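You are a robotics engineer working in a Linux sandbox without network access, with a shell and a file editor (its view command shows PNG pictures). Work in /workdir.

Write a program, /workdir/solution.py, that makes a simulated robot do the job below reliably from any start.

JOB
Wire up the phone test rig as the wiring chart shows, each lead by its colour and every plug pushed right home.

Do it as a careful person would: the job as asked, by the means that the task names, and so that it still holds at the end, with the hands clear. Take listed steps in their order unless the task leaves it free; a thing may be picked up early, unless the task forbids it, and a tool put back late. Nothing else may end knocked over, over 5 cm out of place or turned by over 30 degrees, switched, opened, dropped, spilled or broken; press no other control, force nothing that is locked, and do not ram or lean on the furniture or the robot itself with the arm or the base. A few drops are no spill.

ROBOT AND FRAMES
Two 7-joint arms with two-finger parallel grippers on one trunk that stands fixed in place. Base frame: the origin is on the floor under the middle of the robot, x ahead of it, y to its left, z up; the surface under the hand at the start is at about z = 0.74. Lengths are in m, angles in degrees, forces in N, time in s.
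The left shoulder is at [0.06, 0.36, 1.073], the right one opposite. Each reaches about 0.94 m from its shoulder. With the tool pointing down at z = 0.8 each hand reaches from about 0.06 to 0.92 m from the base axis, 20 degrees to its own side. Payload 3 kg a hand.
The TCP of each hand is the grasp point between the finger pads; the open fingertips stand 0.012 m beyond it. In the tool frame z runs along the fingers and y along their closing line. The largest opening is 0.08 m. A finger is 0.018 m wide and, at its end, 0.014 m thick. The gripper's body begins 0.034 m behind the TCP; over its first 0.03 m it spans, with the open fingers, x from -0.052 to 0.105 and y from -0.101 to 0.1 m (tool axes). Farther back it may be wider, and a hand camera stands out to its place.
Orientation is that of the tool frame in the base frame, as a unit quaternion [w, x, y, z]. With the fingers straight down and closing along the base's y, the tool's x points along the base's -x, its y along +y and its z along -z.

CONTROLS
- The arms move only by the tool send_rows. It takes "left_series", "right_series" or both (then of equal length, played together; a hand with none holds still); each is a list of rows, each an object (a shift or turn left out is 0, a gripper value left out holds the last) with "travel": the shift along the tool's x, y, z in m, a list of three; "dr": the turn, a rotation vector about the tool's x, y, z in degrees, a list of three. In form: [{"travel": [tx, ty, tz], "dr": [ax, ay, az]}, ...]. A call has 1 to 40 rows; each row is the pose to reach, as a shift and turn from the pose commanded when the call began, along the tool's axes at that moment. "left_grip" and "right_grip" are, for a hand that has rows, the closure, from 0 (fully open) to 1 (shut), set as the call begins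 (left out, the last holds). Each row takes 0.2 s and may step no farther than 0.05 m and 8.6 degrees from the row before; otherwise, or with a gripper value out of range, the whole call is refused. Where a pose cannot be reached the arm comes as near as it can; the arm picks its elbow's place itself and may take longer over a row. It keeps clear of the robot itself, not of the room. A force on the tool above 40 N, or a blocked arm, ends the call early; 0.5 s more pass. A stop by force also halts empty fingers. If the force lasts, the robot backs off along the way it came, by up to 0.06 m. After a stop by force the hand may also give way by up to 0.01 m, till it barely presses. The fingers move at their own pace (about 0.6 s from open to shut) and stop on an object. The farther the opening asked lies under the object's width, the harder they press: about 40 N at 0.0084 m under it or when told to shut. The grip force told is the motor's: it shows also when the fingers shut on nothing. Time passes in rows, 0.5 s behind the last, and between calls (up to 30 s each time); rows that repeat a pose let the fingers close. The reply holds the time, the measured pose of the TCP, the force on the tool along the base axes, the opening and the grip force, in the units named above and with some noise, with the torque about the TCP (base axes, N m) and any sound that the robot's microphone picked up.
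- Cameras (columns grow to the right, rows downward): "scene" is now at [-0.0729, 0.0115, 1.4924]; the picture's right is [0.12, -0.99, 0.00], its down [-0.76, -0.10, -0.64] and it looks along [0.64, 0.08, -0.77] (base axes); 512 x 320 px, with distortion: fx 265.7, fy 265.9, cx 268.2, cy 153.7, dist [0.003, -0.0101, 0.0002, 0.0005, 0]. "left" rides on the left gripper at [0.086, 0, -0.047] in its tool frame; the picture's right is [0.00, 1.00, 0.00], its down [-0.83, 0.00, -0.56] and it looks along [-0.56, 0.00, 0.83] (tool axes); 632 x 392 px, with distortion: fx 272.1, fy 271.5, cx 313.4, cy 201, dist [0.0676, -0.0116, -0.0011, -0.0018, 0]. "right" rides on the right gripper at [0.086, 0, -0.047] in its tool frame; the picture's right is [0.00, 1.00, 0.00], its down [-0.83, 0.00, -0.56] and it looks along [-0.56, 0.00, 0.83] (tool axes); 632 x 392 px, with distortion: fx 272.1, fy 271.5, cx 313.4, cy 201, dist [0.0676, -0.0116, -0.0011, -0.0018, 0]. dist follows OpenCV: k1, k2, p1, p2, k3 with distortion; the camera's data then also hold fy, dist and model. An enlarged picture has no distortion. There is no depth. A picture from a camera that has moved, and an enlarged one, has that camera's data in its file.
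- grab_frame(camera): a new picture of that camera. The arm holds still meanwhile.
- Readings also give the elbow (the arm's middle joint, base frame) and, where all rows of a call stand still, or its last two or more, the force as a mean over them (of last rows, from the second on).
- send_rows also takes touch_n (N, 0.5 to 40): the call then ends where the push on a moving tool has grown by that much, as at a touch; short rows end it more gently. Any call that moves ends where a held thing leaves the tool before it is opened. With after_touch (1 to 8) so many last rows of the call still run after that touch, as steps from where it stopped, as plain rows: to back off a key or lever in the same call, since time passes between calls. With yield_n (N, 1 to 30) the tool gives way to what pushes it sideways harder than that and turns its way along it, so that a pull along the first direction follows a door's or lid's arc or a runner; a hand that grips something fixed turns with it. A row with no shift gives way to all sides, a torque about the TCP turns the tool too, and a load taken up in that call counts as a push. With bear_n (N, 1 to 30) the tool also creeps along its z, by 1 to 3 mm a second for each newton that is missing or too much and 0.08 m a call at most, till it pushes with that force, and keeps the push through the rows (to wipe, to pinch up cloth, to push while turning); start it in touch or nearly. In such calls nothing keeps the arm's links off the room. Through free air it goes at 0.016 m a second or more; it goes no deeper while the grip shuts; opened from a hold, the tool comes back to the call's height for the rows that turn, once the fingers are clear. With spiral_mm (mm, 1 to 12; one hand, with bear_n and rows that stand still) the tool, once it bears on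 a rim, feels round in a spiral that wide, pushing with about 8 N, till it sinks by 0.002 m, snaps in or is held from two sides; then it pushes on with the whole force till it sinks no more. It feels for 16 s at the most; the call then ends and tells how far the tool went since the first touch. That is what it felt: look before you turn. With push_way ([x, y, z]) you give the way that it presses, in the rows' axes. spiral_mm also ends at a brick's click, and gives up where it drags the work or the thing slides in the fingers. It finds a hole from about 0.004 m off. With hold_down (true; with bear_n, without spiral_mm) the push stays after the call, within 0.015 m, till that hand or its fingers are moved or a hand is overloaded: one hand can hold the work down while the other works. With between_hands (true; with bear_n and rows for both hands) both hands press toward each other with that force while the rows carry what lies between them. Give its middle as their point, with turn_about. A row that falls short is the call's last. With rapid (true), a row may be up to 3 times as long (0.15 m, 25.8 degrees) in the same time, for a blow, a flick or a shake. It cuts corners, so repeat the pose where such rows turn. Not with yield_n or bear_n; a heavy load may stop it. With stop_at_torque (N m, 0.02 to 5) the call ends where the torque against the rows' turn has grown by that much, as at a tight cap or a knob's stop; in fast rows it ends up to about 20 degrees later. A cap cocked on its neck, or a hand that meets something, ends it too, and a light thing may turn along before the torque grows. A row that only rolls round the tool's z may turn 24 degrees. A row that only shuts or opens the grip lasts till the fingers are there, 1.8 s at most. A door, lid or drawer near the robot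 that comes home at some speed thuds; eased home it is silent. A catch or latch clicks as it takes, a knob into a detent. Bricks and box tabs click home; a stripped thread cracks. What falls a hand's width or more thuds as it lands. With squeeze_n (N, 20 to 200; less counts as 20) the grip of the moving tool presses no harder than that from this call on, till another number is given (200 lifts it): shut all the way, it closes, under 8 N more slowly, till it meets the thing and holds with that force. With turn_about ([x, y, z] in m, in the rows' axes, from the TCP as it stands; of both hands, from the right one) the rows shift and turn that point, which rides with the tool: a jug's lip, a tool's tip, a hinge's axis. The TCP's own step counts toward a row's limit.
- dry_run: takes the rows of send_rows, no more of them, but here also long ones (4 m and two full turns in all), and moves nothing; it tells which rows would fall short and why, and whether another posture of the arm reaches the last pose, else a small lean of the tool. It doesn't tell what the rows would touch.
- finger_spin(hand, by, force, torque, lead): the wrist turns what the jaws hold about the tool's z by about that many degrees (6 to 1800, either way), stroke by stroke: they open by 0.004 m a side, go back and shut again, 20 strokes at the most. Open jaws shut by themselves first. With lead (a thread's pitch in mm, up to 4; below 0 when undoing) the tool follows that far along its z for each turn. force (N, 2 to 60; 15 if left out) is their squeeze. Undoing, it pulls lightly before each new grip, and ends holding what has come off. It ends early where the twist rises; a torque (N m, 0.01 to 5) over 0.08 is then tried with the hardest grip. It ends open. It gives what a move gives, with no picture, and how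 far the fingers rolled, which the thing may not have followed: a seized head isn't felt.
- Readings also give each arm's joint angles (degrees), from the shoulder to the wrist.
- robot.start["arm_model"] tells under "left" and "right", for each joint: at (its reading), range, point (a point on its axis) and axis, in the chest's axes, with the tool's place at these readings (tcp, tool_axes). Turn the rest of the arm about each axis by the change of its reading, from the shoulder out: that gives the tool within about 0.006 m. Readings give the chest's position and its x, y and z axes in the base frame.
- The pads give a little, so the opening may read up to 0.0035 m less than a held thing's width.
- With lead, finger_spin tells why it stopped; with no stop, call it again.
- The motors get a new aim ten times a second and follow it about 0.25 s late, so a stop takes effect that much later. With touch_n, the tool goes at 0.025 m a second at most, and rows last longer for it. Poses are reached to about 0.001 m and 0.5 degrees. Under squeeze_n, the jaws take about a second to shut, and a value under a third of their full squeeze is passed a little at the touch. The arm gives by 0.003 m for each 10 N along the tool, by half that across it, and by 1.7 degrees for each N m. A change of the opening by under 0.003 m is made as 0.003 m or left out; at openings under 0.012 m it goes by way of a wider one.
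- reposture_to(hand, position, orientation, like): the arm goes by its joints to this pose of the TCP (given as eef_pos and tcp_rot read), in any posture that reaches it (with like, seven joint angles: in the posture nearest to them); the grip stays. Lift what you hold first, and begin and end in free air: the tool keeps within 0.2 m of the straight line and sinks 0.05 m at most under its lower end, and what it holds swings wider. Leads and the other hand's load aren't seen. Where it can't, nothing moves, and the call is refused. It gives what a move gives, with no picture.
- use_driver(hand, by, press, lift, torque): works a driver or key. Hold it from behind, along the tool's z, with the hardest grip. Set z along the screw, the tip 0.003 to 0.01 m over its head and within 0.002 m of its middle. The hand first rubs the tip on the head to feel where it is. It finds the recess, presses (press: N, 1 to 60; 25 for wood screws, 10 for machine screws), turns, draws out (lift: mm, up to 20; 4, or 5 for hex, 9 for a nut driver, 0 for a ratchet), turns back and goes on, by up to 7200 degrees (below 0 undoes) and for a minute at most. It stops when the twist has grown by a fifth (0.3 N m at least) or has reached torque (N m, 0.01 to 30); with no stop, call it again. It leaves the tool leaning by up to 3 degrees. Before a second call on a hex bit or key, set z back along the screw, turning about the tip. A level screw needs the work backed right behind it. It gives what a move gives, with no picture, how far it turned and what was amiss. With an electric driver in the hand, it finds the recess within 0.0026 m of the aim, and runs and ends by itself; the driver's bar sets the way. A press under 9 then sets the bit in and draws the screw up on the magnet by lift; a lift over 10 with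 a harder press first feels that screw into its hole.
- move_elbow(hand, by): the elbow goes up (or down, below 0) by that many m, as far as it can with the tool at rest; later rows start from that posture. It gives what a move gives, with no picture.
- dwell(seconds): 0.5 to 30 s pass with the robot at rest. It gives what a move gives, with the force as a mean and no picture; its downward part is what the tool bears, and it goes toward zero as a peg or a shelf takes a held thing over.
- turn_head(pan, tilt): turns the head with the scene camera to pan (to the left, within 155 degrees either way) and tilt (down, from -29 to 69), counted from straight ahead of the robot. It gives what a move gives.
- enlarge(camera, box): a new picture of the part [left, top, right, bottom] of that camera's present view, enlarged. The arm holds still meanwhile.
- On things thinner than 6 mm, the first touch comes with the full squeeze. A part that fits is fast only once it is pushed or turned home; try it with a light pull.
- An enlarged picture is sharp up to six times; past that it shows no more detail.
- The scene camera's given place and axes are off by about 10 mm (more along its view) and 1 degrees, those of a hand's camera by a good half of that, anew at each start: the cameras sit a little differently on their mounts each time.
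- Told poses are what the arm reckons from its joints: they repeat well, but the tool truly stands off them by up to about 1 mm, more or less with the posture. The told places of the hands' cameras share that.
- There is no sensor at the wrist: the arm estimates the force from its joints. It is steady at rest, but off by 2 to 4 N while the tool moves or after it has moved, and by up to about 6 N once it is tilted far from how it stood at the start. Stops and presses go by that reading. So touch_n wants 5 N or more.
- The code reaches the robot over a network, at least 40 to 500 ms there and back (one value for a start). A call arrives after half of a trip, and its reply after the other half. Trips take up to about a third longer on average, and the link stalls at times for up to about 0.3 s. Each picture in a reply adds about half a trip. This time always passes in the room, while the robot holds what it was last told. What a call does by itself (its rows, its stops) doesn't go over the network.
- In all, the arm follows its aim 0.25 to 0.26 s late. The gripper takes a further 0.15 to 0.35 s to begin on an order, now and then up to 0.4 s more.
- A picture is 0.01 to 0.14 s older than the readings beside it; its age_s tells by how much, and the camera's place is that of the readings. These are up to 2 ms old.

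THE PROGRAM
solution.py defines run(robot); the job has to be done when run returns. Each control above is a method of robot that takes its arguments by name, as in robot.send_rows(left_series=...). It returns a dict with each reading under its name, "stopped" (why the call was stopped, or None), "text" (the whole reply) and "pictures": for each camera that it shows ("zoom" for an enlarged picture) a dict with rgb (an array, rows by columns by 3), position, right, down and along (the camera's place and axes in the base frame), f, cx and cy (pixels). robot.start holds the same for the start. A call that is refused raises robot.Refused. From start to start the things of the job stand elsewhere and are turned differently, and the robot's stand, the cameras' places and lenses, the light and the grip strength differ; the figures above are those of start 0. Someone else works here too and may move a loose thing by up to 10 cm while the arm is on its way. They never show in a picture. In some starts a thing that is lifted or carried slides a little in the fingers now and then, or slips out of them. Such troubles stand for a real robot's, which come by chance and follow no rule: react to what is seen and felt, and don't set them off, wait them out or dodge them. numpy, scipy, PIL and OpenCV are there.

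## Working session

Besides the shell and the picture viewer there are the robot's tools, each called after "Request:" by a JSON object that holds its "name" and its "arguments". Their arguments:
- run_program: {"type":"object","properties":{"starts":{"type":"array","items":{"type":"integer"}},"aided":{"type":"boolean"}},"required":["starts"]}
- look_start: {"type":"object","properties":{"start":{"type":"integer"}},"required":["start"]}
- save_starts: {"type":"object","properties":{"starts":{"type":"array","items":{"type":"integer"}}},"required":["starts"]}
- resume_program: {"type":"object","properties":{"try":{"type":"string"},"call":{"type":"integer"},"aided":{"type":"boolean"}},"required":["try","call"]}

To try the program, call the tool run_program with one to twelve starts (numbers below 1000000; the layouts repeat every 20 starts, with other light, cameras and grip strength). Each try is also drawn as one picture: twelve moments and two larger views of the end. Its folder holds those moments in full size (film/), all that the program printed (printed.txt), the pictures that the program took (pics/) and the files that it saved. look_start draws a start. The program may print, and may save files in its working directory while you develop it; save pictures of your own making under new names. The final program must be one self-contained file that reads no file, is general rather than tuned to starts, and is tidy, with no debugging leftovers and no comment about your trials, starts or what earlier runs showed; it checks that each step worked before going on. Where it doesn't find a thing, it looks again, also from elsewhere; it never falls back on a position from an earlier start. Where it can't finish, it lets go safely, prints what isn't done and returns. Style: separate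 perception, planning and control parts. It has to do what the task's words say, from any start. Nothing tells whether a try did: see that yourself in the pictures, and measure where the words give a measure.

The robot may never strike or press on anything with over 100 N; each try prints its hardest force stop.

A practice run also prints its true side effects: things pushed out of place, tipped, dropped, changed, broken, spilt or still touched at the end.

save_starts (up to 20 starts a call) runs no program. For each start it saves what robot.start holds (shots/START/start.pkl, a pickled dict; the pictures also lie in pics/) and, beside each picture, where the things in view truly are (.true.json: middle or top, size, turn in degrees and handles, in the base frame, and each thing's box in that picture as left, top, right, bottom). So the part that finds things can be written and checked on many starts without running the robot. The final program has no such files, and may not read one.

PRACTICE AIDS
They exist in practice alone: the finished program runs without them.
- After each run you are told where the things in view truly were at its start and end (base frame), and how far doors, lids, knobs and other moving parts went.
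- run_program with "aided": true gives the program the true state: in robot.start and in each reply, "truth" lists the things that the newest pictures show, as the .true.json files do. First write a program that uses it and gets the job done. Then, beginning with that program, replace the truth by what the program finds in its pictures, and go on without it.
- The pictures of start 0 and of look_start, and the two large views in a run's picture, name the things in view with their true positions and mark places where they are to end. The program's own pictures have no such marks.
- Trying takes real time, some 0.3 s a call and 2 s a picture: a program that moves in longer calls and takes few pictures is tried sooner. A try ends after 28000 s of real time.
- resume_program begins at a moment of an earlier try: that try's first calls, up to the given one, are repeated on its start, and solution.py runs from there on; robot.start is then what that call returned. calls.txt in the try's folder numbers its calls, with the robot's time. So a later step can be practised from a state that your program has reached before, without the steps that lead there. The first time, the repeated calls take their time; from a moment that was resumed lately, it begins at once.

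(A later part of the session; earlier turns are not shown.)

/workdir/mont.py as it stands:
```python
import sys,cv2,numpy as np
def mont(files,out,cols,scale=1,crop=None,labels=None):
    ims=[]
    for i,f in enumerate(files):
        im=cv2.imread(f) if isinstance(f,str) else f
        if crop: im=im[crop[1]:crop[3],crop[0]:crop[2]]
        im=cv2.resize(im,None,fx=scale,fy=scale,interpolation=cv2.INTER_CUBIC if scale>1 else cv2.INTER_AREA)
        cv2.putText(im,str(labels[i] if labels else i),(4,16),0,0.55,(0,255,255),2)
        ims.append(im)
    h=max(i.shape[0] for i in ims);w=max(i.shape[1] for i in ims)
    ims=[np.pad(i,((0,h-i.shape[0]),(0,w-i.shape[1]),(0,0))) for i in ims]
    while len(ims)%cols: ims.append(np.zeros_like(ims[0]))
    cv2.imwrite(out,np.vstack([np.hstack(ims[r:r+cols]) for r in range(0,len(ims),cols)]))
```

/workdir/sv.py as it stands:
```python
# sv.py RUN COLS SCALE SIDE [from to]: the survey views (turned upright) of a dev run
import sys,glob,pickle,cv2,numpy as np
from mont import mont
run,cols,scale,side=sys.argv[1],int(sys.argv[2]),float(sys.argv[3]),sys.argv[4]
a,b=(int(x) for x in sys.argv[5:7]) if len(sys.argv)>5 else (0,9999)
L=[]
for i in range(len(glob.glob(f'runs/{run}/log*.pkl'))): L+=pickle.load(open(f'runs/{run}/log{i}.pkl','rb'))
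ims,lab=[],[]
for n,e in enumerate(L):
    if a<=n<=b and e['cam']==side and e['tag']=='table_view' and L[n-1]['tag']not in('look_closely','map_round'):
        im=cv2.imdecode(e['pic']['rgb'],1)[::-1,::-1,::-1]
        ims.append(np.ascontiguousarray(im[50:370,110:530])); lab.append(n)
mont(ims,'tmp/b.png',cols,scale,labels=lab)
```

Request:
{"name": "run_program", "arguments": {"starts": [0,60,6,7,8,11,12,14,15,16,17,19], "aided": true}}

```text
start 0: the program ran to its end; ended at 828 s after 481 calls; force stops 0; side effects: none; picture: runs/044_start0/film.png
truly, at the start (base frame, m): blue lead middle [0.577, 0.336, 0.742]; blue phone plug middle [0.681, 0.297, 0.744], turned -125.0 degrees; blue usb plug middle [0.649, 0.251, 0.744], turned -125.0 degrees; red lead middle [0.539, 0.069, 0.742]; red banana plug middle [0.653, 0.059, 0.745], turned -110.0 degrees; red banana plug middle [0.634, 0.006, 0.745], turned -108.0 degrees; black lead middle [0.521, 0.089, 0.745]; black banana plug middle [0.6, 0.174, 0.745], turned -54.0 degrees; black banana plug middle [0.628, 0.127, 0.746], turned -54.0 degrees; white lead middle [0.538, -0.062, 0.742]; white usb plug middle [0.648, -0.044, 0.744], turned -96.0 degrees; white phone plug middle [0.642, -0.1, 0.744], turned -96.0 degrees; yellow lead middle [0.405, -0.211, 0.742]; yellow usb plug middle [0.517, -0.206, 0.744], turned -102.0 degrees; yellow power plug middle [0.506, -0.261, 0.745], turned -102.0 degrees; green lead middle [0.522, -0.215, 0.743]
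truly, at the end (base frame, m): blue lead middle [0.585, 0.218, 0.759]; blue phone plug middle [0.691, 0.261, 0.776], turned -90.0 degrees; blue usb plug middle [0.691, 0.18, 0.776], turned -90.0 degrees; red lead middle [0.585, 0.075, 0.758]; red banana plug middle [0.693, 0.128, 0.776], turned -90.0 degrees; red banana plug middle [0.693, 0.022, 0.776], turned -90.0 degrees; black lead middle [0.584, 0.034, 0.76]; black banana plug middle [0.693, 0.086, 0.776], turned -90.0 degrees; black banana plug middle [0.693, -0.016, 0.776], turned -90.0 degrees; white lead middle [0.588, -0.119, 0.758]; white usb plug middle [0.691, -0.058, 0.776], turned -90.0 degrees; white phone plug middle [0.691, -0.187, 0.776], turned -92.0 degrees; yellow lead middle [0.6, -0.214, 0.762]; yellow usb plug middle [0.691, -0.098, 0.776], turned -89.0 degrees; yellow power plug middle [0.692, -0.321, 0.776], turned -90.0 degrees; green lead middle [0.586, -0.245, 0.758]
Going on from a new look: the fingers didn't close on the yellow lead alone.
All twelve plugs are home.

start 60: the program ran to its end; ended at 917 s after 492 calls; force stops 0; side effects: none; picture: runs/044_start60/film.png
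truly, at the start (base frame, m): blue lead middle [0.577, 0.336, 0.742]; blue phone plug middle [0.681, 0.297, 0.744], turned -125.0 degrees; blue usb plug middle [0.649, 0.251, 0.744], turned -125.0 degrees; red lead middle [0.539, 0.069, 0.742]; red banana plug middle [0.653, 0.059, 0.745], turned -110.0 degrees; red banana plug middle [0.634, 0.006, 0.745], turned -108.0 degrees; black lead middle [0.521, 0.089, 0.745]; black banana plug middle [0.6, 0.174, 0.745], turned -54.0 degrees; black banana plug middle [0.628, 0.127, 0.746], turned -54.0 degrees; white lead middle [0.538, -0.062, 0.742]; white usb plug middle [0.648, -0.044, 0.744], turned -96.0 degrees; white phone plug middle [0.642, -0.1, 0.744], turned -96.0 degrees; yellow lead middle [0.405, -0.211, 0.742]; yellow usb plug middle [0.517, -0.206, 0.744], turned -102.0 degrees; yellow power plug middle [0.506, -0.261, 0.745], turned -102.0 degrees; green lead middle [0.522, -0.215, 0.743]
truly, at the end (base frame, m): blue lead middle [0.585, 0.219, 0.759]; blue phone plug middle [0.691, 0.261, 0.776], turned -90.0 degrees; blue usb plug middle [0.691, 0.18, 0.776], turned -90.0 degrees; red lead middle [0.585, 0.076, 0.758]; red banana plug middle [0.693, 0.128, 0.776], turned -90.0 degrees; red banana plug middle [0.693, 0.022, 0.776], turned -90.0 degrees; black lead middle [0.585, 0.037, 0.757]; black banana plug middle [0.693, 0.086, 0.776], turned -90.0 degrees; black banana plug middle [0.693, -0.016, 0.776], turned -91.0 degrees; white lead middle [0.588, -0.119, 0.758]; white usb plug middle [0.691, -0.058, 0.776], turned -90.0 degrees; white phone plug middle [0.691, -0.187, 0.776], turned -91.0 degrees; yellow lead middle [0.6, -0.214, 0.762]; yellow usb plug middle [0.691, -0.098, 0.776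], turned -89.0 degrees; yellow power plug middle [0.692, -0.321, 0.776], turned -90.0 degrees; green lead middle [0.586, -0.245, 0.758]
Going on from a new look: the fingers didn't close on the yellow lead alone.
All twelve plugs are home.

start 6: the program ran to its end; ended at 742 s after 452 calls; force stops 0; side effects: none; picture: runs/044_start6/film.png
truly, at the start (base frame, m): blue lead middle [0.508, 0.323, 0.742]; blue phone plug middle [0.605, 0.378, 0.744], turned -75.0 degrees; blue usb plug middle [0.62, 0.324, 0.744], turned -75.0 degrees; red lead middle [0.476, 0.004, 0.743]; red banana plug middle [0.551, 0.089, 0.745], turned -58.0 degrees; red banana plug middle [0.587, 0.041, 0.745], turned -61.0 degrees; black lead middle [0.42, 0.172, 0.742]; black banana plug middle [0.53, 0.204, 0.745], turned -88.0 degrees; black banana plug middle [0.532, 0.148, 0.745], turned -88.0 degrees; white lead middle [0.484, -0.026, 0.744]; white usb plug middle [0.597, -0.017, 0.745], turned -98.0 degrees; white phone plug middle [0.584, -0.071, 0.744], turned -100.0 degrees; yellow lead middle [0.34, -0.285, 0.741]; yellow usb plug middle [0.434, -0.225, 0.744], turned -72.0 degrees; yellow power plug middle [0.452, -0.277, 0.745], turned -72.0 degrees; green lead middle [0.38, -0.152, 0.742]
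truly, at the end (base frame, m): blue lead middle [0.535, 0.268, 0.759]; blue phone plug middle [0.641, 0.311, 0.776], turned -90.0 degrees; blue usb plug middle [0.641, 0.23, 0.776], turned -90.0 degrees; red lead middle [0.555, 0.082, 0.759]; red banana plug middle [0.643, 0.178, 0.776], turned -90.0 degrees; red banana plug middle [0.643, 0.072, 0.776], turned -90.0 degrees; black lead middle [0.535, 0.089, 0.757]; black banana plug middle [0.643, 0.136, 0.776], turned -90.0 degrees; black banana plug middle [0.643, 0.034, 0.776], turned -90.0 degrees; white lead middle [0.542, -0.054, 0.757]; white usb plug middle [0.641, -0.008, 0.777], turned -90.0 degrees; white phone plug middle [0.641, -0.137, 0.776], turned -91.0 degrees; yellow lead middle [0.549, -0.159, 0.759]; yellow usb plug middle [0.641, -0.048, 0.776], turned -90.0 degrees; yellow power plug middle [0.642, -0.271, 0.776], turned -91.0 degrees; green lead middle [0.535, -0.2, 0.758]
All twelve plugs are home.

start 7: the program ran to its end; ended at 915 s after 472 calls; force stops 0; side effects: none; picture: runs/044_start7/film.png
truly, at the start (base frame, m): blue lead middle [0.569, 0.332, 0.742]; blue phone plug middle [0.68, 0.343, 0.744], turned -99.0 degrees; blue usb plug middle [0.672, 0.288, 0.744], turned -99.0 degrees; red lead middle [0.491, 0.092, 0.742]; red banana plug middle [0.597, 0.137, 0.745], turned -81.0 degrees; red banana plug middle [0.605, 0.082, 0.745], turned -81.0 degrees; black lead middle [0.553, 0.168, 0.742]; black banana plug middle [0.658, 0.207, 0.745], turned -79.0 degrees; black banana plug middle [0.668, 0.152, 0.745], turned -79.0 degrees; white lead middle [0.486, -0.082, 0.742]; white usb plug middle [0.567, -0.005, 0.744], turned -62.0 degrees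; white phone plug middle [0.594, -0.055, 0.744], turned -62.0 degrees; yellow lead middle [0.511, -0.29, 0.742]; yellow usb plug middle [0.621, -0.27, 0.744], turned -94.0 degrees; yellow power plug middle [0.617, -0.326, 0.745], turned -94.0 degrees; green lead middle [0.522, -0.158, 0.742]
truly, at the end (base frame, m): blue lead middle [0.585, 0.268, 0.759]; blue phone plug middle [0.691, 0.311, 0.776], turned -90.0 degrees; blue usb plug middle [0.691, 0.23, 0.776], turned -90.0 degrees; red lead middle [0.586, 0.123, 0.755]; red banana plug middle [0.693, 0.178, 0.776], turned -90.0 degrees; red banana plug middle [0.693, 0.072, 0.776], turned -90.0 degrees; black lead middle [0.585, 0.091, 0.759]; black banana plug middle [0.693, 0.136, 0.776], turned -90.0 degrees; black banana plug middle [0.693, 0.034, 0.776], turned -90.0 degrees; white lead middle [0.588, -0.073, 0.758]; white usb plug middle [0.691, -0.008, 0.776], turned -90.0 degrees; white phone plug middle [0.691, -0.137, 0.776], turned -90.0 degrees; yellow lead middle [0.598, -0.159, 0.763]; yellow usb plug middle [0.691, -0.048, 0.776], turned -90.0 degrees; yellow power plug middle [0.692, -0.271, 0.776], turned -90.0 degrees; green lead middle [0.585, -0.194, 0.757]
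All twelve plugs are home.

start 8: the program ran to its end; ended at 1021 s after 471 calls; force stops 0; side effects: none; picture: runs/044_start8/film.png
truly, at the start (base frame, m): blue lead middle [0.481, 0.343, 0.742]; blue phone plug middle [0.589, 0.319, 0.744], turned -117.0 degrees; blue usb plug middle [0.564, 0.269, 0.744], turned -117.0 degrees; red lead middle [0.45, 0.023, 0.742]; red banana plug middle [0.563, 0.042, 0.745], turned -95.0 degrees; red banana plug middle [0.559, -0.014, 0.745], turned -95.0 degrees; black lead middle [0.406, 0.125, 0.742]; black banana plug middle [0.515, 0.16, 0.745], turned -86.0 degrees; black banana plug middle [0.519, 0.104, 0.745], turned -86.0 degrees; white lead middle [0.374, -0.086, 0.742]; white usb plug middle [0.467, -0.025, 0.744], turned -72.0 degrees; white phone plug middle [0.484, -0.079, 0.744], turned -72.0 degrees; yellow lead middle [0.446, -0.308, 0.742]; yellow usb plug middle [0.558, -0.31, 0.744], turned -105.0 degrees; yellow power plug middle [0.544, -0.364, 0.745], turned -105.0 degrees; green lead middle [0.322, -0.214, 0.742]
truly, at the end (base frame, m): blue lead middle [0.485, 0.218, 0.759]; blue phone plug middle [0.591, 0.261, 0.776], turned -90.0 degrees; blue usb plug middle [0.591, 0.18, 0.776], turned -90.0 degrees; red lead middle [0.487, 0.059, 0.759]; red banana plug middle [0.593, 0.128, 0.776], turned -90.0 degrees; red banana plug middle [0.593, 0.022, 0.776], turned -90.0 degrees; black lead middle [0.485, 0.041, 0.76]; black banana plug middle [0.593, 0.086, 0.776], turned -90.0 degrees; black banana plug middle [0.593, -0.016, 0.776], turned -90.0 degrees; white lead middle [0.488, -0.123, 0.758]; white usb plug middle [0.591, -0.058, 0.776], turned -89.0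 degrees; white phone plug middle [0.591, -0.187, 0.776], turned -90.0 degrees; yellow lead middle [0.498, -0.209, 0.762]; yellow usb plug middle [0.591, -0.098, 0.776], turned -90.0 degrees; yellow power plug middle [0.592, -0.321, 0.776], turned -91.0 degrees; green lead middle [0.486, -0.238, 0.755]
All twelve plugs are home.

start 11: the program ran to its end; ended at 707 s after 420 calls; force stops 0; side effects: none; picture: runs/044_start11/film.png
truly, at the start (base frame, m): blue lead middle [0.402, 0.317, 0.742]; blue phone plug middle [0.512, 0.336, 0.744], turned -95.0 degrees; blue usb plug middle [0.508, 0.28, 0.744], turned -95.0 degrees; red lead middle [0.425, 0.105, 0.744]; red banana plug middle [0.54, 0.099, 0.746], turned -108.0 degrees; red banana plug middle [0.521, 0.04, 0.745], turned -109.0 degrees; black lead middle [0.462, 0.133, 0.742]; black banana plug middle [0.542, 0.215, 0.745], turned -58.0 degrees; black banana plug middle [0.572, 0.168, 0.745], turned -57.0 degrees; white lead middle [0.401, -0.061, 0.742]; white usb plug middle [0.504, -0.019, 0.744], turned -82.0 degrees; white phone plug middle [0.511, -0.074, 0.744], turned -82.0 degrees; yellow lead middle [0.408, -0.268, 0.742]; yellow usb plug middle [0.504, -0.212, 0.744], turned -74.0 degrees; yellow power plug middle [0.52, -0.266, 0.745], turned -74.0 degrees; green lead middle [0.503, -0.168, 0.742]
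truly, at the end (base frame, m): blue lead middle [0.535, 0.269, 0.76]; blue phone plug middle [0.641, 0.311, 0.776], turned -90.0 degrees; blue usb plug middle [0.641, 0.23, 0.776], turned -90.0 degrees; red lead middle [0.535, 0.126, 0.758]; red banana plug middle [0.643, 0.178, 0.776], turned -90.0 degrees; red banana plug middle [0.643, 0.072, 0.776], turned -90.0 degrees; black lead middle [0.534, 0.084, 0.759]; black banana plug middle [0.643, 0.136, 0.776], turned -90.0 degrees; black banana plug middle [0.643, 0.034, 0.776], turned -90.0 degrees; white lead middle [0.538, -0.071, 0.758]; white usb plug middle [0.641, -0.008, 0.776], turned -90.0 degrees; white phone plug middle [0.641, -0.137, 0.776], turned -91.0 degrees; yellow lead middle [0.549, -0.159, 0.762]; yellow usb plug middle [0.641, -0.048, 0.776], turned -90.0 degrees; yellow power plug middle [0.642, -0.271, 0.776], turned -90.0 degrees; green lead middle [0.535, -0.19, 0.758]
All twelve plugs are home.

start 12: the program ran to its end; ended at 849 s after 419 calls; force stops 0; side effects: none; picture: runs/044_start12/film.png
truly, at the start (base frame, m): blue lead middle [0.541, 0.23, 0.742]; blue phone plug middle [0.639, 0.282, 0.744], turned -77.0 degrees; blue usb plug middle [0.652, 0.228, 0.744], turned -77.0 degrees; red lead middle [0.547, 0.071, 0.742]; red banana plug middle [0.662, 0.05, 0.745], turned -119.0 degrees; red banana plug middle [0.635, 0.0, 0.745], turned -119.0 degrees; black lead middle [0.491, 0.155, 0.742]; black banana plug middle [0.606, 0.15, 0.745], turned -106.0 degrees; black banana plug middle [0.59, 0.097, 0.745], turned -106.0 degrees; white lead middle [0.517, -0.062, 0.742]; white usb plug middle [0.628, -0.055, 0.744], turned -101.0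 degrees; white phone plug middle [0.617, -0.11, 0.744], turned -101.0 degrees; yellow lead middle [0.513, -0.293, 0.742]; yellow usb plug middle [0.625, -0.305, 0.744], turned -110.0 degrees; yellow power plug middle [0.606, -0.358, 0.745], turned -110.0 degrees; green lead middle [0.523, -0.172, 0.742]
truly, at the end (base frame, m): blue lead middle [0.585, 0.219, 0.759]; blue phone plug middle [0.691, 0.261, 0.776], turned -90.0 degrees; blue usb plug middle [0.691, 0.18, 0.776], turned -90.0 degrees; red lead middle [0.587, 0.057, 0.759]; red banana plug middle [0.693, 0.128, 0.776], turned -90.0 degrees; red banana plug middle [0.693, 0.022, 0.776], turned -90.0 degrees; black lead middle [0.584, 0.04, 0.76]; black banana plug middle [0.693, 0.086, 0.776], turned -90.0 degrees; black banana plug middle [0.693, -0.016, 0.776], turned -90.0 degrees; white lead middle [0.588, -0.123, 0.758]; white usb plug middle [0.691, -0.058, 0.776], turned -90.0 degrees; white phone plug middle [0.691, -0.187, 0.776], turned -91.0 degrees; yellow lead middle [0.598, -0.209, 0.763]; yellow usb plug middle [0.691, -0.098, 0.776], turned -90.0 degrees; yellow power plug middle [0.692, -0.321, 0.776], turned -90.0 degrees; green lead middle [0.585, -0.244, 0.757]
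All twelve plugs are home.

start 14: the program ran to its end; ended at 781 s after 498 calls; force stops 0; side effects: none; picture: runs/044_start14/film.png
truly, at the start (base frame, m): blue lead middle [0.373, 0.175, 0.742]; blue phone plug middle [0.48, 0.203, 0.744], turned -89.0 degrees; blue usb plug middle [0.481, 0.147, 0.744], turned -89.0 degrees; red lead middle [0.421, -0.085, 0.742]; red banana plug middle [0.526, -0.038, 0.745], turned -80.0 degrees; red banana plug middle [0.535, -0.093, 0.745], turned -80.0 degrees; black lead middle [0.409, 0.053, 0.742]; black banana plug middle [0.516, 0.096, 0.745], turned -82.0 degrees; black banana plug middle [0.523, 0.041, 0.745], turned -82.0 degrees; white lead middle [0.419, -0.164, 0.742]; white usb plug middle [0.529, -0.145, 0.744], turned -94.0 degrees; white phone plug middle [0.524, -0.2, 0.744], turned -94.0 degrees; yellow lead middle [0.339, -0.43, 0.743]; yellow usb plug middle [0.428, -0.363, 0.745], turned -68.0 degrees; yellow power plug middle [0.451, -0.414, 0.745], turned -68.0 degrees; green lead middle [0.447, -0.339, 0.742]
truly, at the end (base frame, m): blue lead middle [0.485, 0.119, 0.76]; blue phone plug middle [0.591, 0.161, 0.776], turned -90.0 degrees; blue usb plug middle [0.591, 0.08, 0.776], turned -90.0 degrees; red lead middle [0.485, -0.024, 0.758]; red banana plug middle [0.593, 0.028, 0.776], turned -90.0 degrees; red banana plug middle [0.593, -0.078, 0.776], turned -90.0 degrees; black lead middle [0.484, -0.066, 0.76]; black banana plug middle [0.593, -0.014, 0.776], turned -90.0 degrees; black banana plug middle [0.593, -0.116, 0.776], turned -90.0 degrees; white lead middle [0.491, -0.241, 0.758]; white usb plug middle [0.591, -0.158, 0.776], turned -88.0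 degrees; white phone plug middle [0.59, -0.287, 0.776], turned -92.0 degrees; yellow lead middle [0.498, -0.309, 0.763]; yellow usb plug middle [0.591, -0.198, 0.776], turned -89.0 degrees; yellow power plug middle [0.592, -0.421, 0.776], turned -91.0 degrees; green lead middle [0.486, -0.337, 0.758]
All twelve plugs are home.

start 15: the program ran to its end; ended at 895 s after 466 calls; force stops 0; side effects: none; picture: runs/044_start15/film.png
truly, at the start (base frame, m): blue lead middle [0.575, 0.212, 0.743]; blue phone plug middle [0.656, 0.289, 0.744], turned -60.0 degrees; blue usb plug middle [0.682, 0.24, 0.744], turned -64.0 degrees; red lead middle [0.541, 0.071, 0.742]; red banana plug middle [0.656, 0.066, 0.745], turned -107.0 degrees; red banana plug middle [0.639, 0.012, 0.745], turned -107.0 degrees; black lead middle [0.536, 0.156, 0.743]; black banana plug middle [0.648, 0.164, 0.746], turned -98.0 degrees; black banana plug middle [0.643, 0.111, 0.745], turned -100.0 degrees; white lead middle [0.494, -0.087, 0.742]; white usb plug middle [0.605, -0.084, 0.744], turned -103.0 degrees; white phone plug middle [0.592, -0.139, 0.744], turned -103.0 degrees; yellow lead middle [0.452, -0.304, 0.742]; yellow usb plug middle [0.553, -0.256, 0.744], turned -79.0 degrees; yellow power plug middle [0.564, -0.311, 0.745], turned -79.0 degrees; green lead middle [0.572, -0.184, 0.742]
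truly, at the end (base frame, m): blue lead middle [0.603, 0.175, 0.766]; blue phone plug middle [0.691, 0.261, 0.776], turned -90.0 degrees; blue usb plug middle [0.691, 0.18, 0.776], turned -90.0 degrees; red lead middle [0.585, 0.072, 0.756]; red banana plug middle [0.693, 0.128, 0.776], turned -90.0 degrees; red banana plug middle [0.693, 0.022, 0.776], turned -90.0 degrees; black lead middle [0.589, 0.057, 0.761]; black banana plug middle [0.693, 0.086, 0.776], turned -90.0 degrees; black banana plug middle [0.693, -0.016, 0.776], turned -90.0 degrees; white lead middle [0.588, -0.121, 0.759]; white usb plug middle [0.691, -0.058, 0.776], turned -90.0 degrees; white phone plug middle [0.691, -0.187, 0.776], turned -90.0 degrees; yellow lead middle [0.598, -0.21, 0.763]; yellow usb plug middle [0.691, -0.098, 0.776], turned -89.0 degrees; yellow power plug middle [0.692, -0.321, 0.776], turned -90.0 degrees; green lead middle [0.585, -0.239, 0.758]
Going on from a new look: the fingers didn't close on the blue lead alone.
All twelve plugs are home.

start 16: the program ran to its end; ended at 851 s after 502 calls; force stops 0; side effects: none; picture: runs/044_start16/film.png
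truly, at the start (base frame, m): blue lead middle [0.41, 0.297, 0.742]; blue phone plug middle [0.517, 0.33, 0.744], turned -87.0 degrees; blue usb plug middle [0.519, 0.274, 0.744], turned -87.0 degrees; red lead middle [0.387, 0.068, 0.742]; red banana plug middle [0.499, 0.09, 0.745], turned -94.0 degrees; red banana plug middle [0.496, 0.034, 0.745], turned -94.0 degrees; black lead middle [0.376, 0.143, 0.742]; black banana plug middle [0.483, 0.182, 0.745], turned -84.0 degrees; black banana plug middle [0.489, 0.127, 0.745], turned -84.0 degrees; white lead middle [0.339, -0.082, 0.742]; white usb plug middle [0.441, -0.037, 0.744], turned -81.0 degrees; white phone plug middle [0.449, -0.092, 0.744], turned -81.0 degrees; yellow lead middle [0.412, -0.368, 0.742]; yellow usb plug middle [0.508, -0.311, 0.744], turned -74.0 degrees; yellow power plug middle [0.524, -0.365, 0.745], turned -74.0 degrees; green lead middle [0.438, -0.253, 0.742]
truly, at the end (base frame, m): blue lead middle [0.485, 0.219, 0.76]; blue phone plug middle [0.591, 0.261, 0.776], turned -90.0 degrees; blue usb plug middle [0.591, 0.18, 0.776], turned -90.0 degrees; red lead middle [0.485, 0.079, 0.758]; red banana plug middle [0.593, 0.128, 0.776], turned -90.0 degrees; red banana plug middle [0.593, 0.022, 0.776], turned -90.0 degrees; black lead middle [0.484, 0.032, 0.76]; black banana plug middle [0.593, 0.086, 0.776], turned -90.0 degrees; black banana plug middle [0.593, -0.016, 0.776], turned -90.0 degrees; white lead middle [0.488, -0.118, 0.758]; white usb plug middle [0.591, -0.058, 0.776], turned -90.0 degrees; white phone plug middle [0.591, -0.187, 0.776], turned -90.0 degrees; yellow lead middle [0.499, -0.208, 0.76]; yellow usb plug middle [0.591, -0.098, 0.775], turned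 -90.0 degrees; yellow power plug middle [0.592, -0.321, 0.776], turned -91.0 degrees; green lead middle [0.494, -0.221, 0.762]
All twelve plugs are home.

start 17: the program ran to its end; ended at 816 s after 483 calls; force stops 0; side effects: none; picture: runs/044_start17/film.png
truly, at the start (base frame, m): blue lead middle [0.535, 0.28, 0.742]; blue phone plug middle [0.646, 0.284, 0.744], turned -103.0 degrees; blue usb plug middle [0.634, 0.229, 0.744], turned -103.0 degrees; red lead middle [0.435, -0.016, 0.742]; red banana plug middle [0.541, 0.028, 0.745], turned -82.0 degrees; red banana plug middle [0.549, -0.028, 0.745], turned -82.0 degrees; black lead middle [0.439, 0.083, 0.742]; black banana plug middle [0.539, 0.14, 0.745], turned -74.0 degrees; black banana plug middle [0.554, 0.086, 0.745], turned -74.0 degrees; white lead middle [0.377, -0.104, 0.742]; white usb plug middle [0.486, -0.082, 0.744], turned -93.0 degrees; white phone plug middle [0.482, -0.138, 0.744], turned -93.0 degrees; yellow lead middle [0.352, -0.377, 0.742]; yellow usb plug middle [0.454, -0.331, 0.744], turned -80.0 degrees; green lead middle [0.487, -0.295, 0.742]; green audio plug middle [0.597, -0.28, 0.745], turned -90.0 degrees
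truly, at the end (base frame, m): blue lead middle [0.535, 0.169, 0.76]; blue phone plug middle [0.641, 0.211, 0.776], turned -90.0 degrees; blue usb plug middle [0.641, 0.13, 0.776], turned -90.0 degrees; red lead middle [0.535, 0.029, 0.758]; red banana plug middle [0.643, 0.078, 0.776], turned -90.0 degrees; red banana plug middle [0.643, -0.028, 0.776], turned -90.0 degrees; black lead middle [0.534, -0.02, 0.759]; black banana plug middle [0.643, 0.036, 0.776], turned -90.0 degrees; black banana plug middle [0.643, -0.066, 0.776], turned -90.0 degrees; white lead middle [0.538, -0.172, 0.758]; white usb plug middle [0.641, -0.108, 0.776], turned -90.0 degrees; white phone plug middle [0.641, -0.237, 0.776], turned -90.0 degrees; yellow lead middle [0.548, -0.26, 0.763]; yellow usb plug middle [0.641, -0.148, 0.777], turned -89.0 degrees; yellow power plug middle [0.642, -0.371, 0.776], turned -90.0 degrees; green lead middle [0.537, -0.279, 0.758]
All twelve plugs are home.

start 19: the program ran to its end; ended at 769 s after 448 calls; force stops 0; side effects: none; picture: runs/044_start19/film.png
truly, at the start (base frame, m): blue lead middle [0.54, 0.411, 0.742]; blue phone plug middle [0.644, 0.449, 0.744], turned -84.0 degrees; blue usb plug middle [0.65, 0.394, 0.744], turned -84.0 degrees; red lead middle [0.536, 0.103, 0.742]; red banana plug middle [0.638, 0.154, 0.745], turned -78.0 degrees; red banana plug middle [0.65, 0.099, 0.745], turned -78.0 degrees; black lead middle [0.47, 0.227, 0.742]; black banana plug middle [0.581, 0.253, 0.745], turned -91.0 degrees; black banana plug middle [0.58, 0.197, 0.745], turned -91.0 degrees; white lead middle [0.542, 0.023, 0.742]; white usb plug middle [0.653, 0.034, 0.744], turned -99.0 degrees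; white phone plug middle [0.643, -0.022, 0.744], turned -99.0 degrees; yellow lead middle [0.414, -0.139, 0.742]; yellow usb plug middle [0.521, -0.105, 0.744], turned -87.0 degrees; yellow power plug middle [0.524, -0.161, 0.746], turned -87.0 degrees; green lead middle [0.562, -0.159, 0.742]
truly, at the end (base frame, m): blue lead middle [0.586, 0.318, 0.758]; blue phone plug middle [0.691, 0.361, 0.776], turned -90.0 degrees; blue usb plug middle [0.691, 0.28, 0.776], turned -90.0 degrees; red lead middle [0.585, 0.176, 0.758]; red banana plug middle [0.693, 0.228, 0.776], turned -90.0 degrees; red banana plug middle [0.693, 0.122, 0.776], turned -90.0 degrees; black lead middle [0.584, 0.133, 0.759]; black banana plug middle [0.693, 0.186, 0.776], turned -90.0 degrees; black banana plug middle [0.693, 0.084, 0.776], turned -90.0 degrees; white lead middle [0.588, -0.018, 0.759]; white usb plug middle [0.691, 0.042, 0.776], turned -90.0 degrees; white phone plug middle [0.691, -0.087, 0.776], turned -90.0 degrees; yellow lead middle [0.599, -0.109, 0.762]; yellow usb plug middle [0.691, 0.002, 0.777], turned -90.0 degrees; yellow power plug middle [0.692, -0.221, 0.776], turned -90.0 degrees; green lead middle [0.594, -0.121, 0.763]
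All twelve plugs are home.
```

```bash
cd /workdir && cp tmp/solution_v14_final.py solution.py && cp -r src tmp/src_v16 && python3 p2.py 24 $(ls runs | grep ^044) && python3 sv.py 044_start60 5 0.75 right
```

```text
start0  4 5 2 3 1 S0(p67,r72,c63) 0 S11(p85,r76,c68)!grip[85] S11(p96,r84,c70) 11 8 6~0 7 10 9~12 | 828s
start11  4 5 2 3 1 0 10 9 11 6 8 7 | 707s
start12  2 4 5~8 3 1 0 10 9 8 6 7~0 11 | 849s
start14  4 5 2 3 1 0 11 8 7 10~0 6 9~8 5 5 | 781s
start15  4 5 2 3 S1(p61,r26,c56)!grip[62] S1(p69,r55,c70) 1~0 0 6 9 11 8 S7(p129,r45,c30) 7 10 | 895s
start16  5 2 3 1 0 4 6 10 11 9 8 7~0 7 5 | 851s
start17  5 2 S3(p46,r15,c48) 3 S1(p64,r50,c63) 1 S0(p79,r85,c90) 0 4~0 6 9 11 8 7 10~8 | 816s
start19  1 S0(p37,r61,c50) 0 4 5 2 3 S11(p89,r60,c46) 10 6 9 11 8 7 | 769s
start6  1 S0(p37,r69,c58) 0 4 5 2 3 11 10 8 7(c132,p117) 9 6~4 | 742s
start60  4 5 2 3 1 S0(p68,r72,c63) 0 S11(p86,r76,c64)!grip[86] S11(p97,r86,c74) 11 6~0 8 7 10 9~12 | 917s
start7  5 1 S0(p46,r64,c55) 0 2(c43,p63) S3~8(p70,r57,c50) 4~0 3~0 10 9 8 6 7 11 | 915s
start8  2 4 10 9 8 6 7~0 11 5~4 3 S1(p121,r17,c0) 1 S0(p135,r64,c67) 0 | 1021s
```

View /workdir/tmp/b.png

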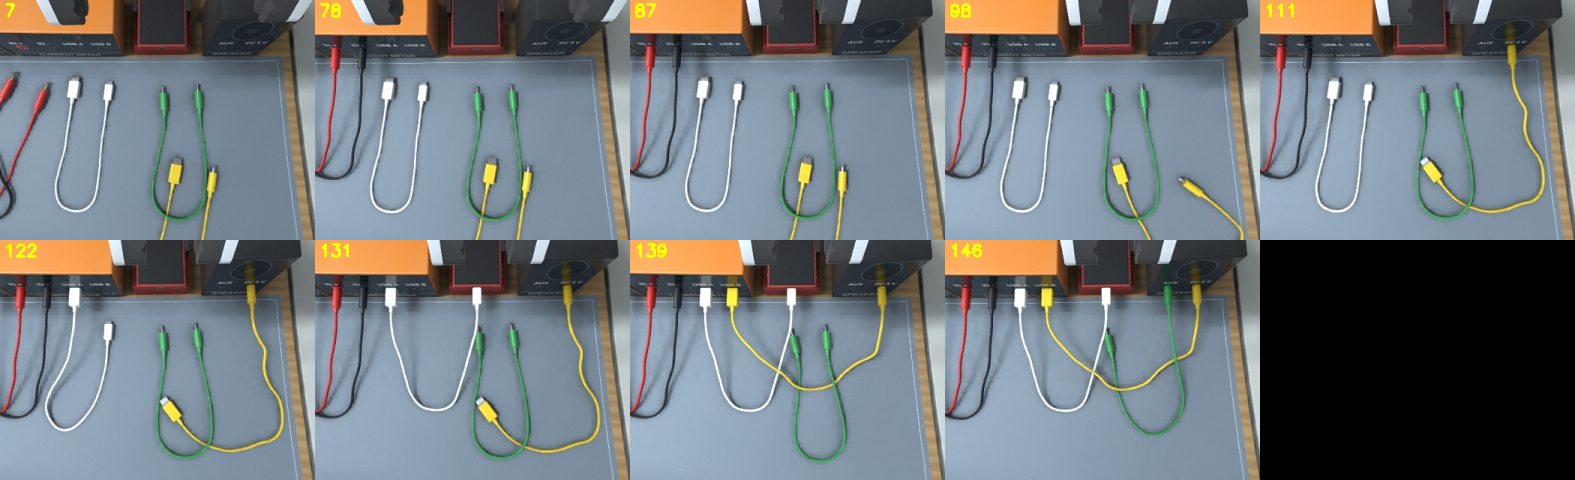

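```bash
cd /workdir && for r in 0 60 15; do grep -B1 MISHAP runs/044_start$r/out.txt | grep gripped; done; grep -h "gripped" runs/04[24]*/out.txt | sed 's/.*gap=\([0-9.e-]*\).*/\1/' | awk '$1<0.006' | sort -n | tr '\n' ' '; echo; grep " seat\|again\|skew" runs/044_start14/out.txt | tail -42 | cut -d' ' -f3- | cut -c1-90 | grep -v "blue\|green" ; grep " seat\|again\|skew" runs/044_start16/out.txt | cut -d' ' -f3- | cut -c1-90 | head -16
```

```text
436s c244 p85 gripped gap=0 force=[ 2.1  0.8 -1.3] err=[-0.6  2.   4. ]
501s c264 p86 gripped gap=0 force=[ 0.1 -1.2 -0.5] err=[-0.9  2.   4. ]
333s c172 p62 gripped gap=0.0344 force=[ 0.9 -1.1 -1. ] err=[0.2879 0.4646 0.0857]
0 0 0.0008 0.001 0.0011 0.0011 0.0013 0.0013 0.0013 0.0013 0.0013 0.0013 0.0013 0.0015 0.0016 0.0016 0.0017 0.0017 0.0017 0.0018 0.0018 0.0018 0.0018 0.002 0.002 0.002 0.0021 0.0021 0.0021 0.0021 0.0022 0.0022 0.0023 0.0023 0.0023 0.0024 
p124 seat colour=white kind=usb shift=[0.9286 0.1571] q=0.6987
p125 seat colour=yellow kind=usb shift=[0.9157 0.6086] q=0.8112
p126 seat colour=white kind=phone shift=[0.9414 1.1629] q=0.7927
p129 seat colour=yellow kind=power shift=[0.9414 1.0014] q=0.8577
p132 seat colour=red kind=banana shift=[1.13   0.9514] q=0.8452
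p133 seat colour=black kind=banana shift=[1.0229 0.6914] q=0.8224
p134 seat colour=red kind=banana shift=[0.5943 0.7486] q=0.8337
p135 seat colour=black kind=banana shift=[0.38   0.7671] q=0.5962
p136 STEP k=5 shift=None again=1
p137 seat colour=black kind=banana shift=[0.2729 0.9457] q=0.6074
p141 seat colour=red kind=banana shift=[1.0229 0.8657] q=0.8398
p142 seat colour=black kind=banana shift=[0.7571 0.81  ] q=0.8316
p143 seat colour=red kind=banana shift=[0.47   0.8271] q=0.8376
p144 seat colour=black kind=banana shift=[0.2729 0.9457] q=0.584
p145 seat colour=white kind=usb shift=[0.8771 0.3914] q=0.6918
p146 seat colour=yellow kind=usb shift=[0.9157 0.5657] q=0.8162
p147 seat colour=white kind=phone shift=[0.7486 0.97  ] q=0.7816
p150 seat colour=yellow kind=power shift=[0.9629 0.63  ] q=0.8501
p152 STEP k=5 shift=None again=1
p153 seat colour=black kind=banana shift=[0.2729 1.16  ] q=0.6171
p157 seat colour=red kind=banana shift=[1.0014 1.0014] q=0.8429
p158 seat colour=black kind=banana shift=[0.8086 0.92  ] q=0.8296
p159 seat colour=red kind=banana shift=[0.4871 0.9657] q=0.8364
p160 seat colour=black kind=banana shift=[0.38   0.9457] q=0.5851
p161 seat colour=white kind=usb shift=[1.0357 0.05  ] q=0.6849
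p162 seat colour=yellow kind=usb shift=[ 0.5943 -0.2129] q=0.8093
p163 seat colour=white kind=phone shift=[0.7486 0.87  ] q=0.7866
p166 seat colour=yellow kind=power shift=[0.8343 0.7271] q=0.8505
p124 seat colour=yellow kind=usb shift=[-6.4 -1.9] q=0.5216
p125 STEP k=7 shift=None again=1
p126 seat colour=white kind=usb shift=[0.9414 0.5557] q=0.8426
p127 seat colour=yellow kind=usb shift=[0.2343 0.48  ] q=0.8627
p128 seat colour=white kind=phone shift=[0.7271 0.5771] q=0.8646
p129 seat colour=green kind=audio shift=[0.5129 0.1914] q=0.8919
p130 seat colour=green kind=audio shift=[0.7271 0.1157] q=0.8786
p131 seat colour=yellow kind=power shift=[0.5129 0.5443] q=0.8521
p132 seat colour=blue kind=phone shift=[1.1086 0.9871] q=0.8237
p133 seat colour=blue kind=usb shift=[0.8943 0.5057] q=0.8828
p134 seat colour=red kind=banana shift=[0.8086 0.4229] q=0.8472
p135 seat colour=black kind=banana shift=[0.7014 0.17  ] q=0.8401
p136 seat colour=red kind=banana shift=[ 0.4271 -0.1657] q=0.839
p137 seat colour=black kind=banana shift=[0.1914 0.2129] q=0.7401
p138 STEP k=5 shift=None again=1
p139 seat colour=black kind=banana shift=[0.1486 0.2557] q=0.7448
```

```bash
cd /workdir && grep -B6 MISHAP runs/044_start0/out.txt | cut -c1-250; grep -A3 "p96 posture" runs/044_start0/out.txt | cut -c1-220; awk '/STEP k=7/{f=1} f&&/^[0-9]+s/&&!/matrices|costs/&&n<62{print;n++}' runs/044_start16/out.txt | cut -d' ' -f2- | cut -c1-130; cat src/35_posture.py
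```

```text
416s c236 p83 costs c=[inf inf inf inf inf inf 1.7 2.2 1.6 2.4 3.4 1.6]
424s c239 p85 close d=[0.3448 0.0588 0.    ] yaw=2.612 q=0.7728 was=0.8115
424s c239 p85 heights z=None
424s c239 p85 posture room=24 same=False
424s c239 p85 STEP k=11 shift=[ 0.4657 -0.373   0.7542] grasp=((-11.418), (0.0), (0.076), (0.004), (0.013), (68.0)) entry=None draw=0.026 bl=set() at=[ 0.5207 -0.2654  0.7454]
436s c244 p85 gripped gap=0 force=[ 2.1  0.8 -1.3] err=[-0.6  2.   4. ]
438s c245 p85 MISHAP what=the fingers didn't close on the yellow lead alone
462s c261 p96 posture room=25 same=True
462s c261 p96 STEP k=11 shift=[ 0.4638 -0.3828  0.7542] grasp=((-12.425), (0.0), (0.084), (0.004), (0.013), (70.0)) entry=None draw=0.026 bl=set() at=[ 0.5195 -0.2671  0.7454]
471s c264 p96 gripped gap=0.0013 force=[0.3 0.  4.8] err=[-0.3621  0.3393  0.5   ]
493s c270 p98 plug colour=white q={'phone': 0.9, 'usb': 0.5} at=[ 0.6583 -0.1027] yaw=-5.769 coarse=0.8756
c392 p120 STEP k=7 shift=None grasp=((0.785), (16.0), (0.018), (0.016), (0.025), (9.8)) entry=[0. 0. 0.] draw=0.026 bl=set() at=[ 
c395 p121 hover d=[ 0.1415 -0.8185  0.    ] yaw=0.3969 q=0.8612
c400 p122 hover d=[0.1354 0.3077 0.    ] yaw=0.1385 q=0.8452
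c402 p122 gripped gap=0.015 force=[-0.4 -1.5 -0.8] err=[0.5805 0.3306 0.0531]
c405 p123 hold shift=[ 4.  -0.3  4.9] q=0.5681 up=5.701 pitch=-8.75 edge=0
c405 p123 socket score=0.7517 shift=[ 0.     -0.0116  0.0475]
c407 p123 early push=-1.3
c408 p123 probe at=[-6.4  0.2  0.3] push=4.6 heard=None
c409 p123 probe at=[-6.   0.2  0.5] push=13.9 heard=None
c410 p123 push at=[-5.9  0.2  0.6] push=21.8 f=[-21.8  -6.1   2.7] heard=None
c411 p123 push at=[-5.9  0.1  0.6] push=23 f=[-23.   -4.7   2. ] heard=None
c412 p123 push at=[-5.7  0.2  0.7] push=24.9 f=[-24.9  -2.5   1.6] heard=None
c416 p123 regrip gap=0.015
c417 p123 push at=[-4.9  0.1  0.8] push=8.9 f=[-8.9 -2.3  3.3] heard=None
c418 p123 push at=[-4.8  0.2  1. ] push=16.7 f=[-16.7  -3.1   2.4] heard=None
c419 p123 push at=[-4.7  0.1  1.1] push=24.3 f=[-24.3  -3.4   5.3] heard=None
c420 p123 push at=[-4.6  0.1  1.2] push=29.1 f=[-29.1  -3.6   3.6] heard=None
c421 p123 push at=[-3.6  0.3  1.2] push=33.1 f=[-33.1  -4.    3.7] heard=None
c425 p123 regrip gap=0.015
c426 p123 push at=[-1.2 -0.2  0.5] push=5.6 f=[-5.6 -1.   0.8] heard=None
c427 p123 push at=[-1.1241 -0.0653  0.5996] push=14.9 f=[-14.9  -4.8   2.5] heard=None
c428 p123 push at=[-1.0241 -0.1653  0.6996] push=21.7 f=[-21.7  -4.2   2.7] heard=None
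c429 p123 push at=[-0.9241 -0.1653  0.7996] push=27.5 f=[-27.5  -5.5   3.7] heard=None
c430 p123 push at=[-0.9241 -0.1653  0.8996] push=32 f=[-32.   -4.4   3.8] heard=None
c436 p124 seat colour=yellow kind=usb shift=[-6.4 -1.9] q=0.5216
c437 p125 survey side=right loose=[] early=[] bulky=[]
c437 p125 STEP k=7 shift=None again=1
c441 p125 regrip gap=0.015
c442 p125 push at=[-5.8 -0.1  0.1] push=7.4 f=[-7.4 -0.8  0. ] heard=None
c443 p125 push at=[-5.7  0.   0.2] push=14.3 f=[-14.3  -4.6   0.4] heard=None
c444 p125 push at=[-5.6  0.   0.3] push=21.1 f=[-21.1  -3.8   0.5] heard=None
c445 p125 push at=[-3.1  0.2  0.5] push=23.8 f=[-23.8  -1.8   1.7] heard=None
c446 p125 push at=[-1.2  0.1  0.9] push=24.6 f=[-24.6  -2.4   3.4] heard=None
c447 p125   >> stopped=None heard=snap
c447 p125 push at=[0.5 0.4 1.3] push=26.2 f=[-26.2  -1.4   2.3] heard=snap
c448 p125 push at=[0.6 0.1 1.2] push=28.6 f=[-28.6  -2.    2.7] heard=None
c454 p126 seat colour=white kind=usb shift=[0.9414 0.5557] q=0.8426
c455 p127 seat colour=yellow kind=usb shift=[0.2343 0.48  ] q=0.8627
c456 p128 seat colour=white kind=phone shift=[0.7271 0.5771] q=0.8646
c457 p129 seat colour=green kind=audio shift=[0.5129 0.1914] q=0.8919
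c458 p130 seat colour=green kind=audio shift=[0.7271 0.1157] q=0.8786
c459 p131 seat colour=yellow kind=power shift=[0.5129 0.5443] q=0.8521
c462 p132 seat colour=blue kind=phone shift=[1.1086 0.9871] q=0.8237
c463 p133 seat colour=blue kind=usb shift=[0.8943 0.5057] q=0.8828
c464 p134 seat colour=red kind=banana shift=[0.8086 0.4229] q=0.8472
c465 p135 seat colour=black kind=banana shift=[0.7014 0.17  ] q=0.8401
c466 p136 seat colour=red kind=banana shift=[ 0.4271 -0.1657] q=0.839
c467 p137 seat colour=black kind=banana shift=[0.1914 0.2129] q=0.7401
c469 p138 survey side=left loose=[] early=[] bulky=[([-0.082,  0.383,  0.516]), ([-0.121,  0.401,  0.516])]
c469 p138 STEP k=5 shift=None again=1
c473 p138 regrip gap=0.0098
c474 p138 push at=[-0.0898 -0.6546 -0.3996] push=4.8 f=[-4.8  0.2 -0.7] heard=None
c475 p138 push at=[-0.0898 -0.6546 -0.1996] push=11.4 f=[-11.4   0.   -1.1] heard=None
c476 p138 push at=[ 0.0102 -0.7546  0.0004] push=19.3 f=[-19.3   3.3  -1.1] heard=None
c477 p138 push at=[ 0.1102 -0.7546  0.0004] push=24.4 f=[-24.4   3.5  -1.1] heard=None
c478 p138 push at=[ 0.7102 -0.4546 -0.1996] push=29.6 f=[-29.6   1.7  -1.1] heard=None
c479 p138 push at=[ 1.1102 -0.4546 -0.2996] push=30.1 f=[-30.1   2.1  -0.5] heard=None
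c485 p139 seat colour=black kind=banana shift=[0.1486 0.2557] q=0.7448
c486 p140 survey side=left loose=[] early=[] bulky=[([-0.081,  0.382,  0.515]), ([-0.12 ,  0.4  ,  0.515])]
c488 p141 seat colour=blue kind=phone shift=[1.2 0.7] q=0.8261
c489 p142 seat colour=blue kind=usb shift=[0.7014 0.5129] q=0.8766
c490 p143 seat colour=red kind=banana shift=[0.8643 0.4714] q=0.8478


# ======================================================================
# Planning: the arm's posture
# ======================================================================

class Kinematics:
    """Foresees how an arm's joints move as its tool follows a path."""

    def __init__(self, start, side):
        model = start["arm_model"][side]
        self.chest = Pose(np.array(start["chest position"]), np.array(start["chest axes"]).T)
        self.rest, self.limits = np.array(model["at"]), np.array(model["range"]).T
        self.points, self.axes = np.array(model["point"]), unit(np.array(model["axis"]))
        self.tool = Pose(np.array(model["tcp"]), Rotation.from_matrix(np.array(model["tool_axes"]).T).as_matrix())
        self.outward = 1 if side == "left" else -1

    def forward(self, joints):
        """The tool's pose, how it moves with each joint, and the joints' places."""
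        frame, points, axes = self.chest, [], []
        for point, axis, swing in zip(self.points, self.axes, turn(np.radians(joints - self.rest)[:, None] * self.axes)):
            points.append(frame.place(point))
            axes.append(frame.rotation @ axis)
            frame = Pose(frame.place(point - swing @ point), frame.rotation @ swing)
        tool = Pose(frame.place(self.tool.position), frame.rotation @ self.tool.rotation)
        return tool, np.c_[np.cross(axes, tool.position - points), axes].T, np.array(points)

    def swivel(self, points):
        """How far the elbow is swung outward from straight up, in degrees."""
        reach, upper_arm = unit(points[4] - points[0]), points[3] - points[0]
        up = unit(EZ - reach[2] * reach)
        return np.degrees(np.arctan2(self.outward * upper_arm @ np.cross(up, reach), upper_arm @ up))

    def follow(self, joints, path):
        """The joints at the path's end, and the least room, in degrees, that they have on the way."""
        room = np.inf
        for pose in path:
            for _ in range(2):
                tool, moves, points = self.forward(joints)
                miss = np.r_[pose.position - tool.position, tool.rotation @ np.radians(tool.turn_to(pose))]
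                joints = joints + np.degrees(moves.T @ np.linalg.solve(moves @ moves.T + 1e-4 * np.eye(6), miss))
            swivel, agility = self.swivel(points), np.linalg.svd(moves, compute_uv=False)[-1]
            room = min(room, *(joints - self.limits[0]), *(self.limits[1] - joints),
                       swivel + 60, 120 - swivel, 400 * (agility - 0.05))
        return joints, room

    def plain_posture(self, pose):
        """The joint angles with which the tool gets to the pose straight from where it started."""
        return self.follow(self.rest, self.forward(self.rest)[0].path_to([pose]))[0]

    def postures(self, joints):
        """Other joint angles for the same pose of the tool, with the elbow swung further and further either way."""
        pose, found = self.forward(joints)[0], []
        for way in (1, -1):
            swung, idle = self.plain_posture(pose), way * np.eye(7)[2]
            for _ in range(8):
                found.append(swung)
                for _ in range(3):
                    free = np.linalg.svd(self.forward(swung)[1])[2][-1]
                    idle = free * np.sign(free @ idle)
                    swung, _ = self.follow(swung + 9 * idle, [pose])
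        return found[1:]

    def best_posture(self, joints, goals):
        """The joint angles from which the tool best sets out for the goals, or None if they are out of reach."""
        path = self.forward(joints)[0].path_to(goals)
        best, most = joints, self.follow(joints, path)[1] + 5
        if most < 25:
            for other in self.postures(joints):
                room = self.follow(other, path)[1]
                if room > most:
                    best, most = other, room
        DEBUG("posture", room=int(most), same=best is joints)
        return best if most > 2 else None
```

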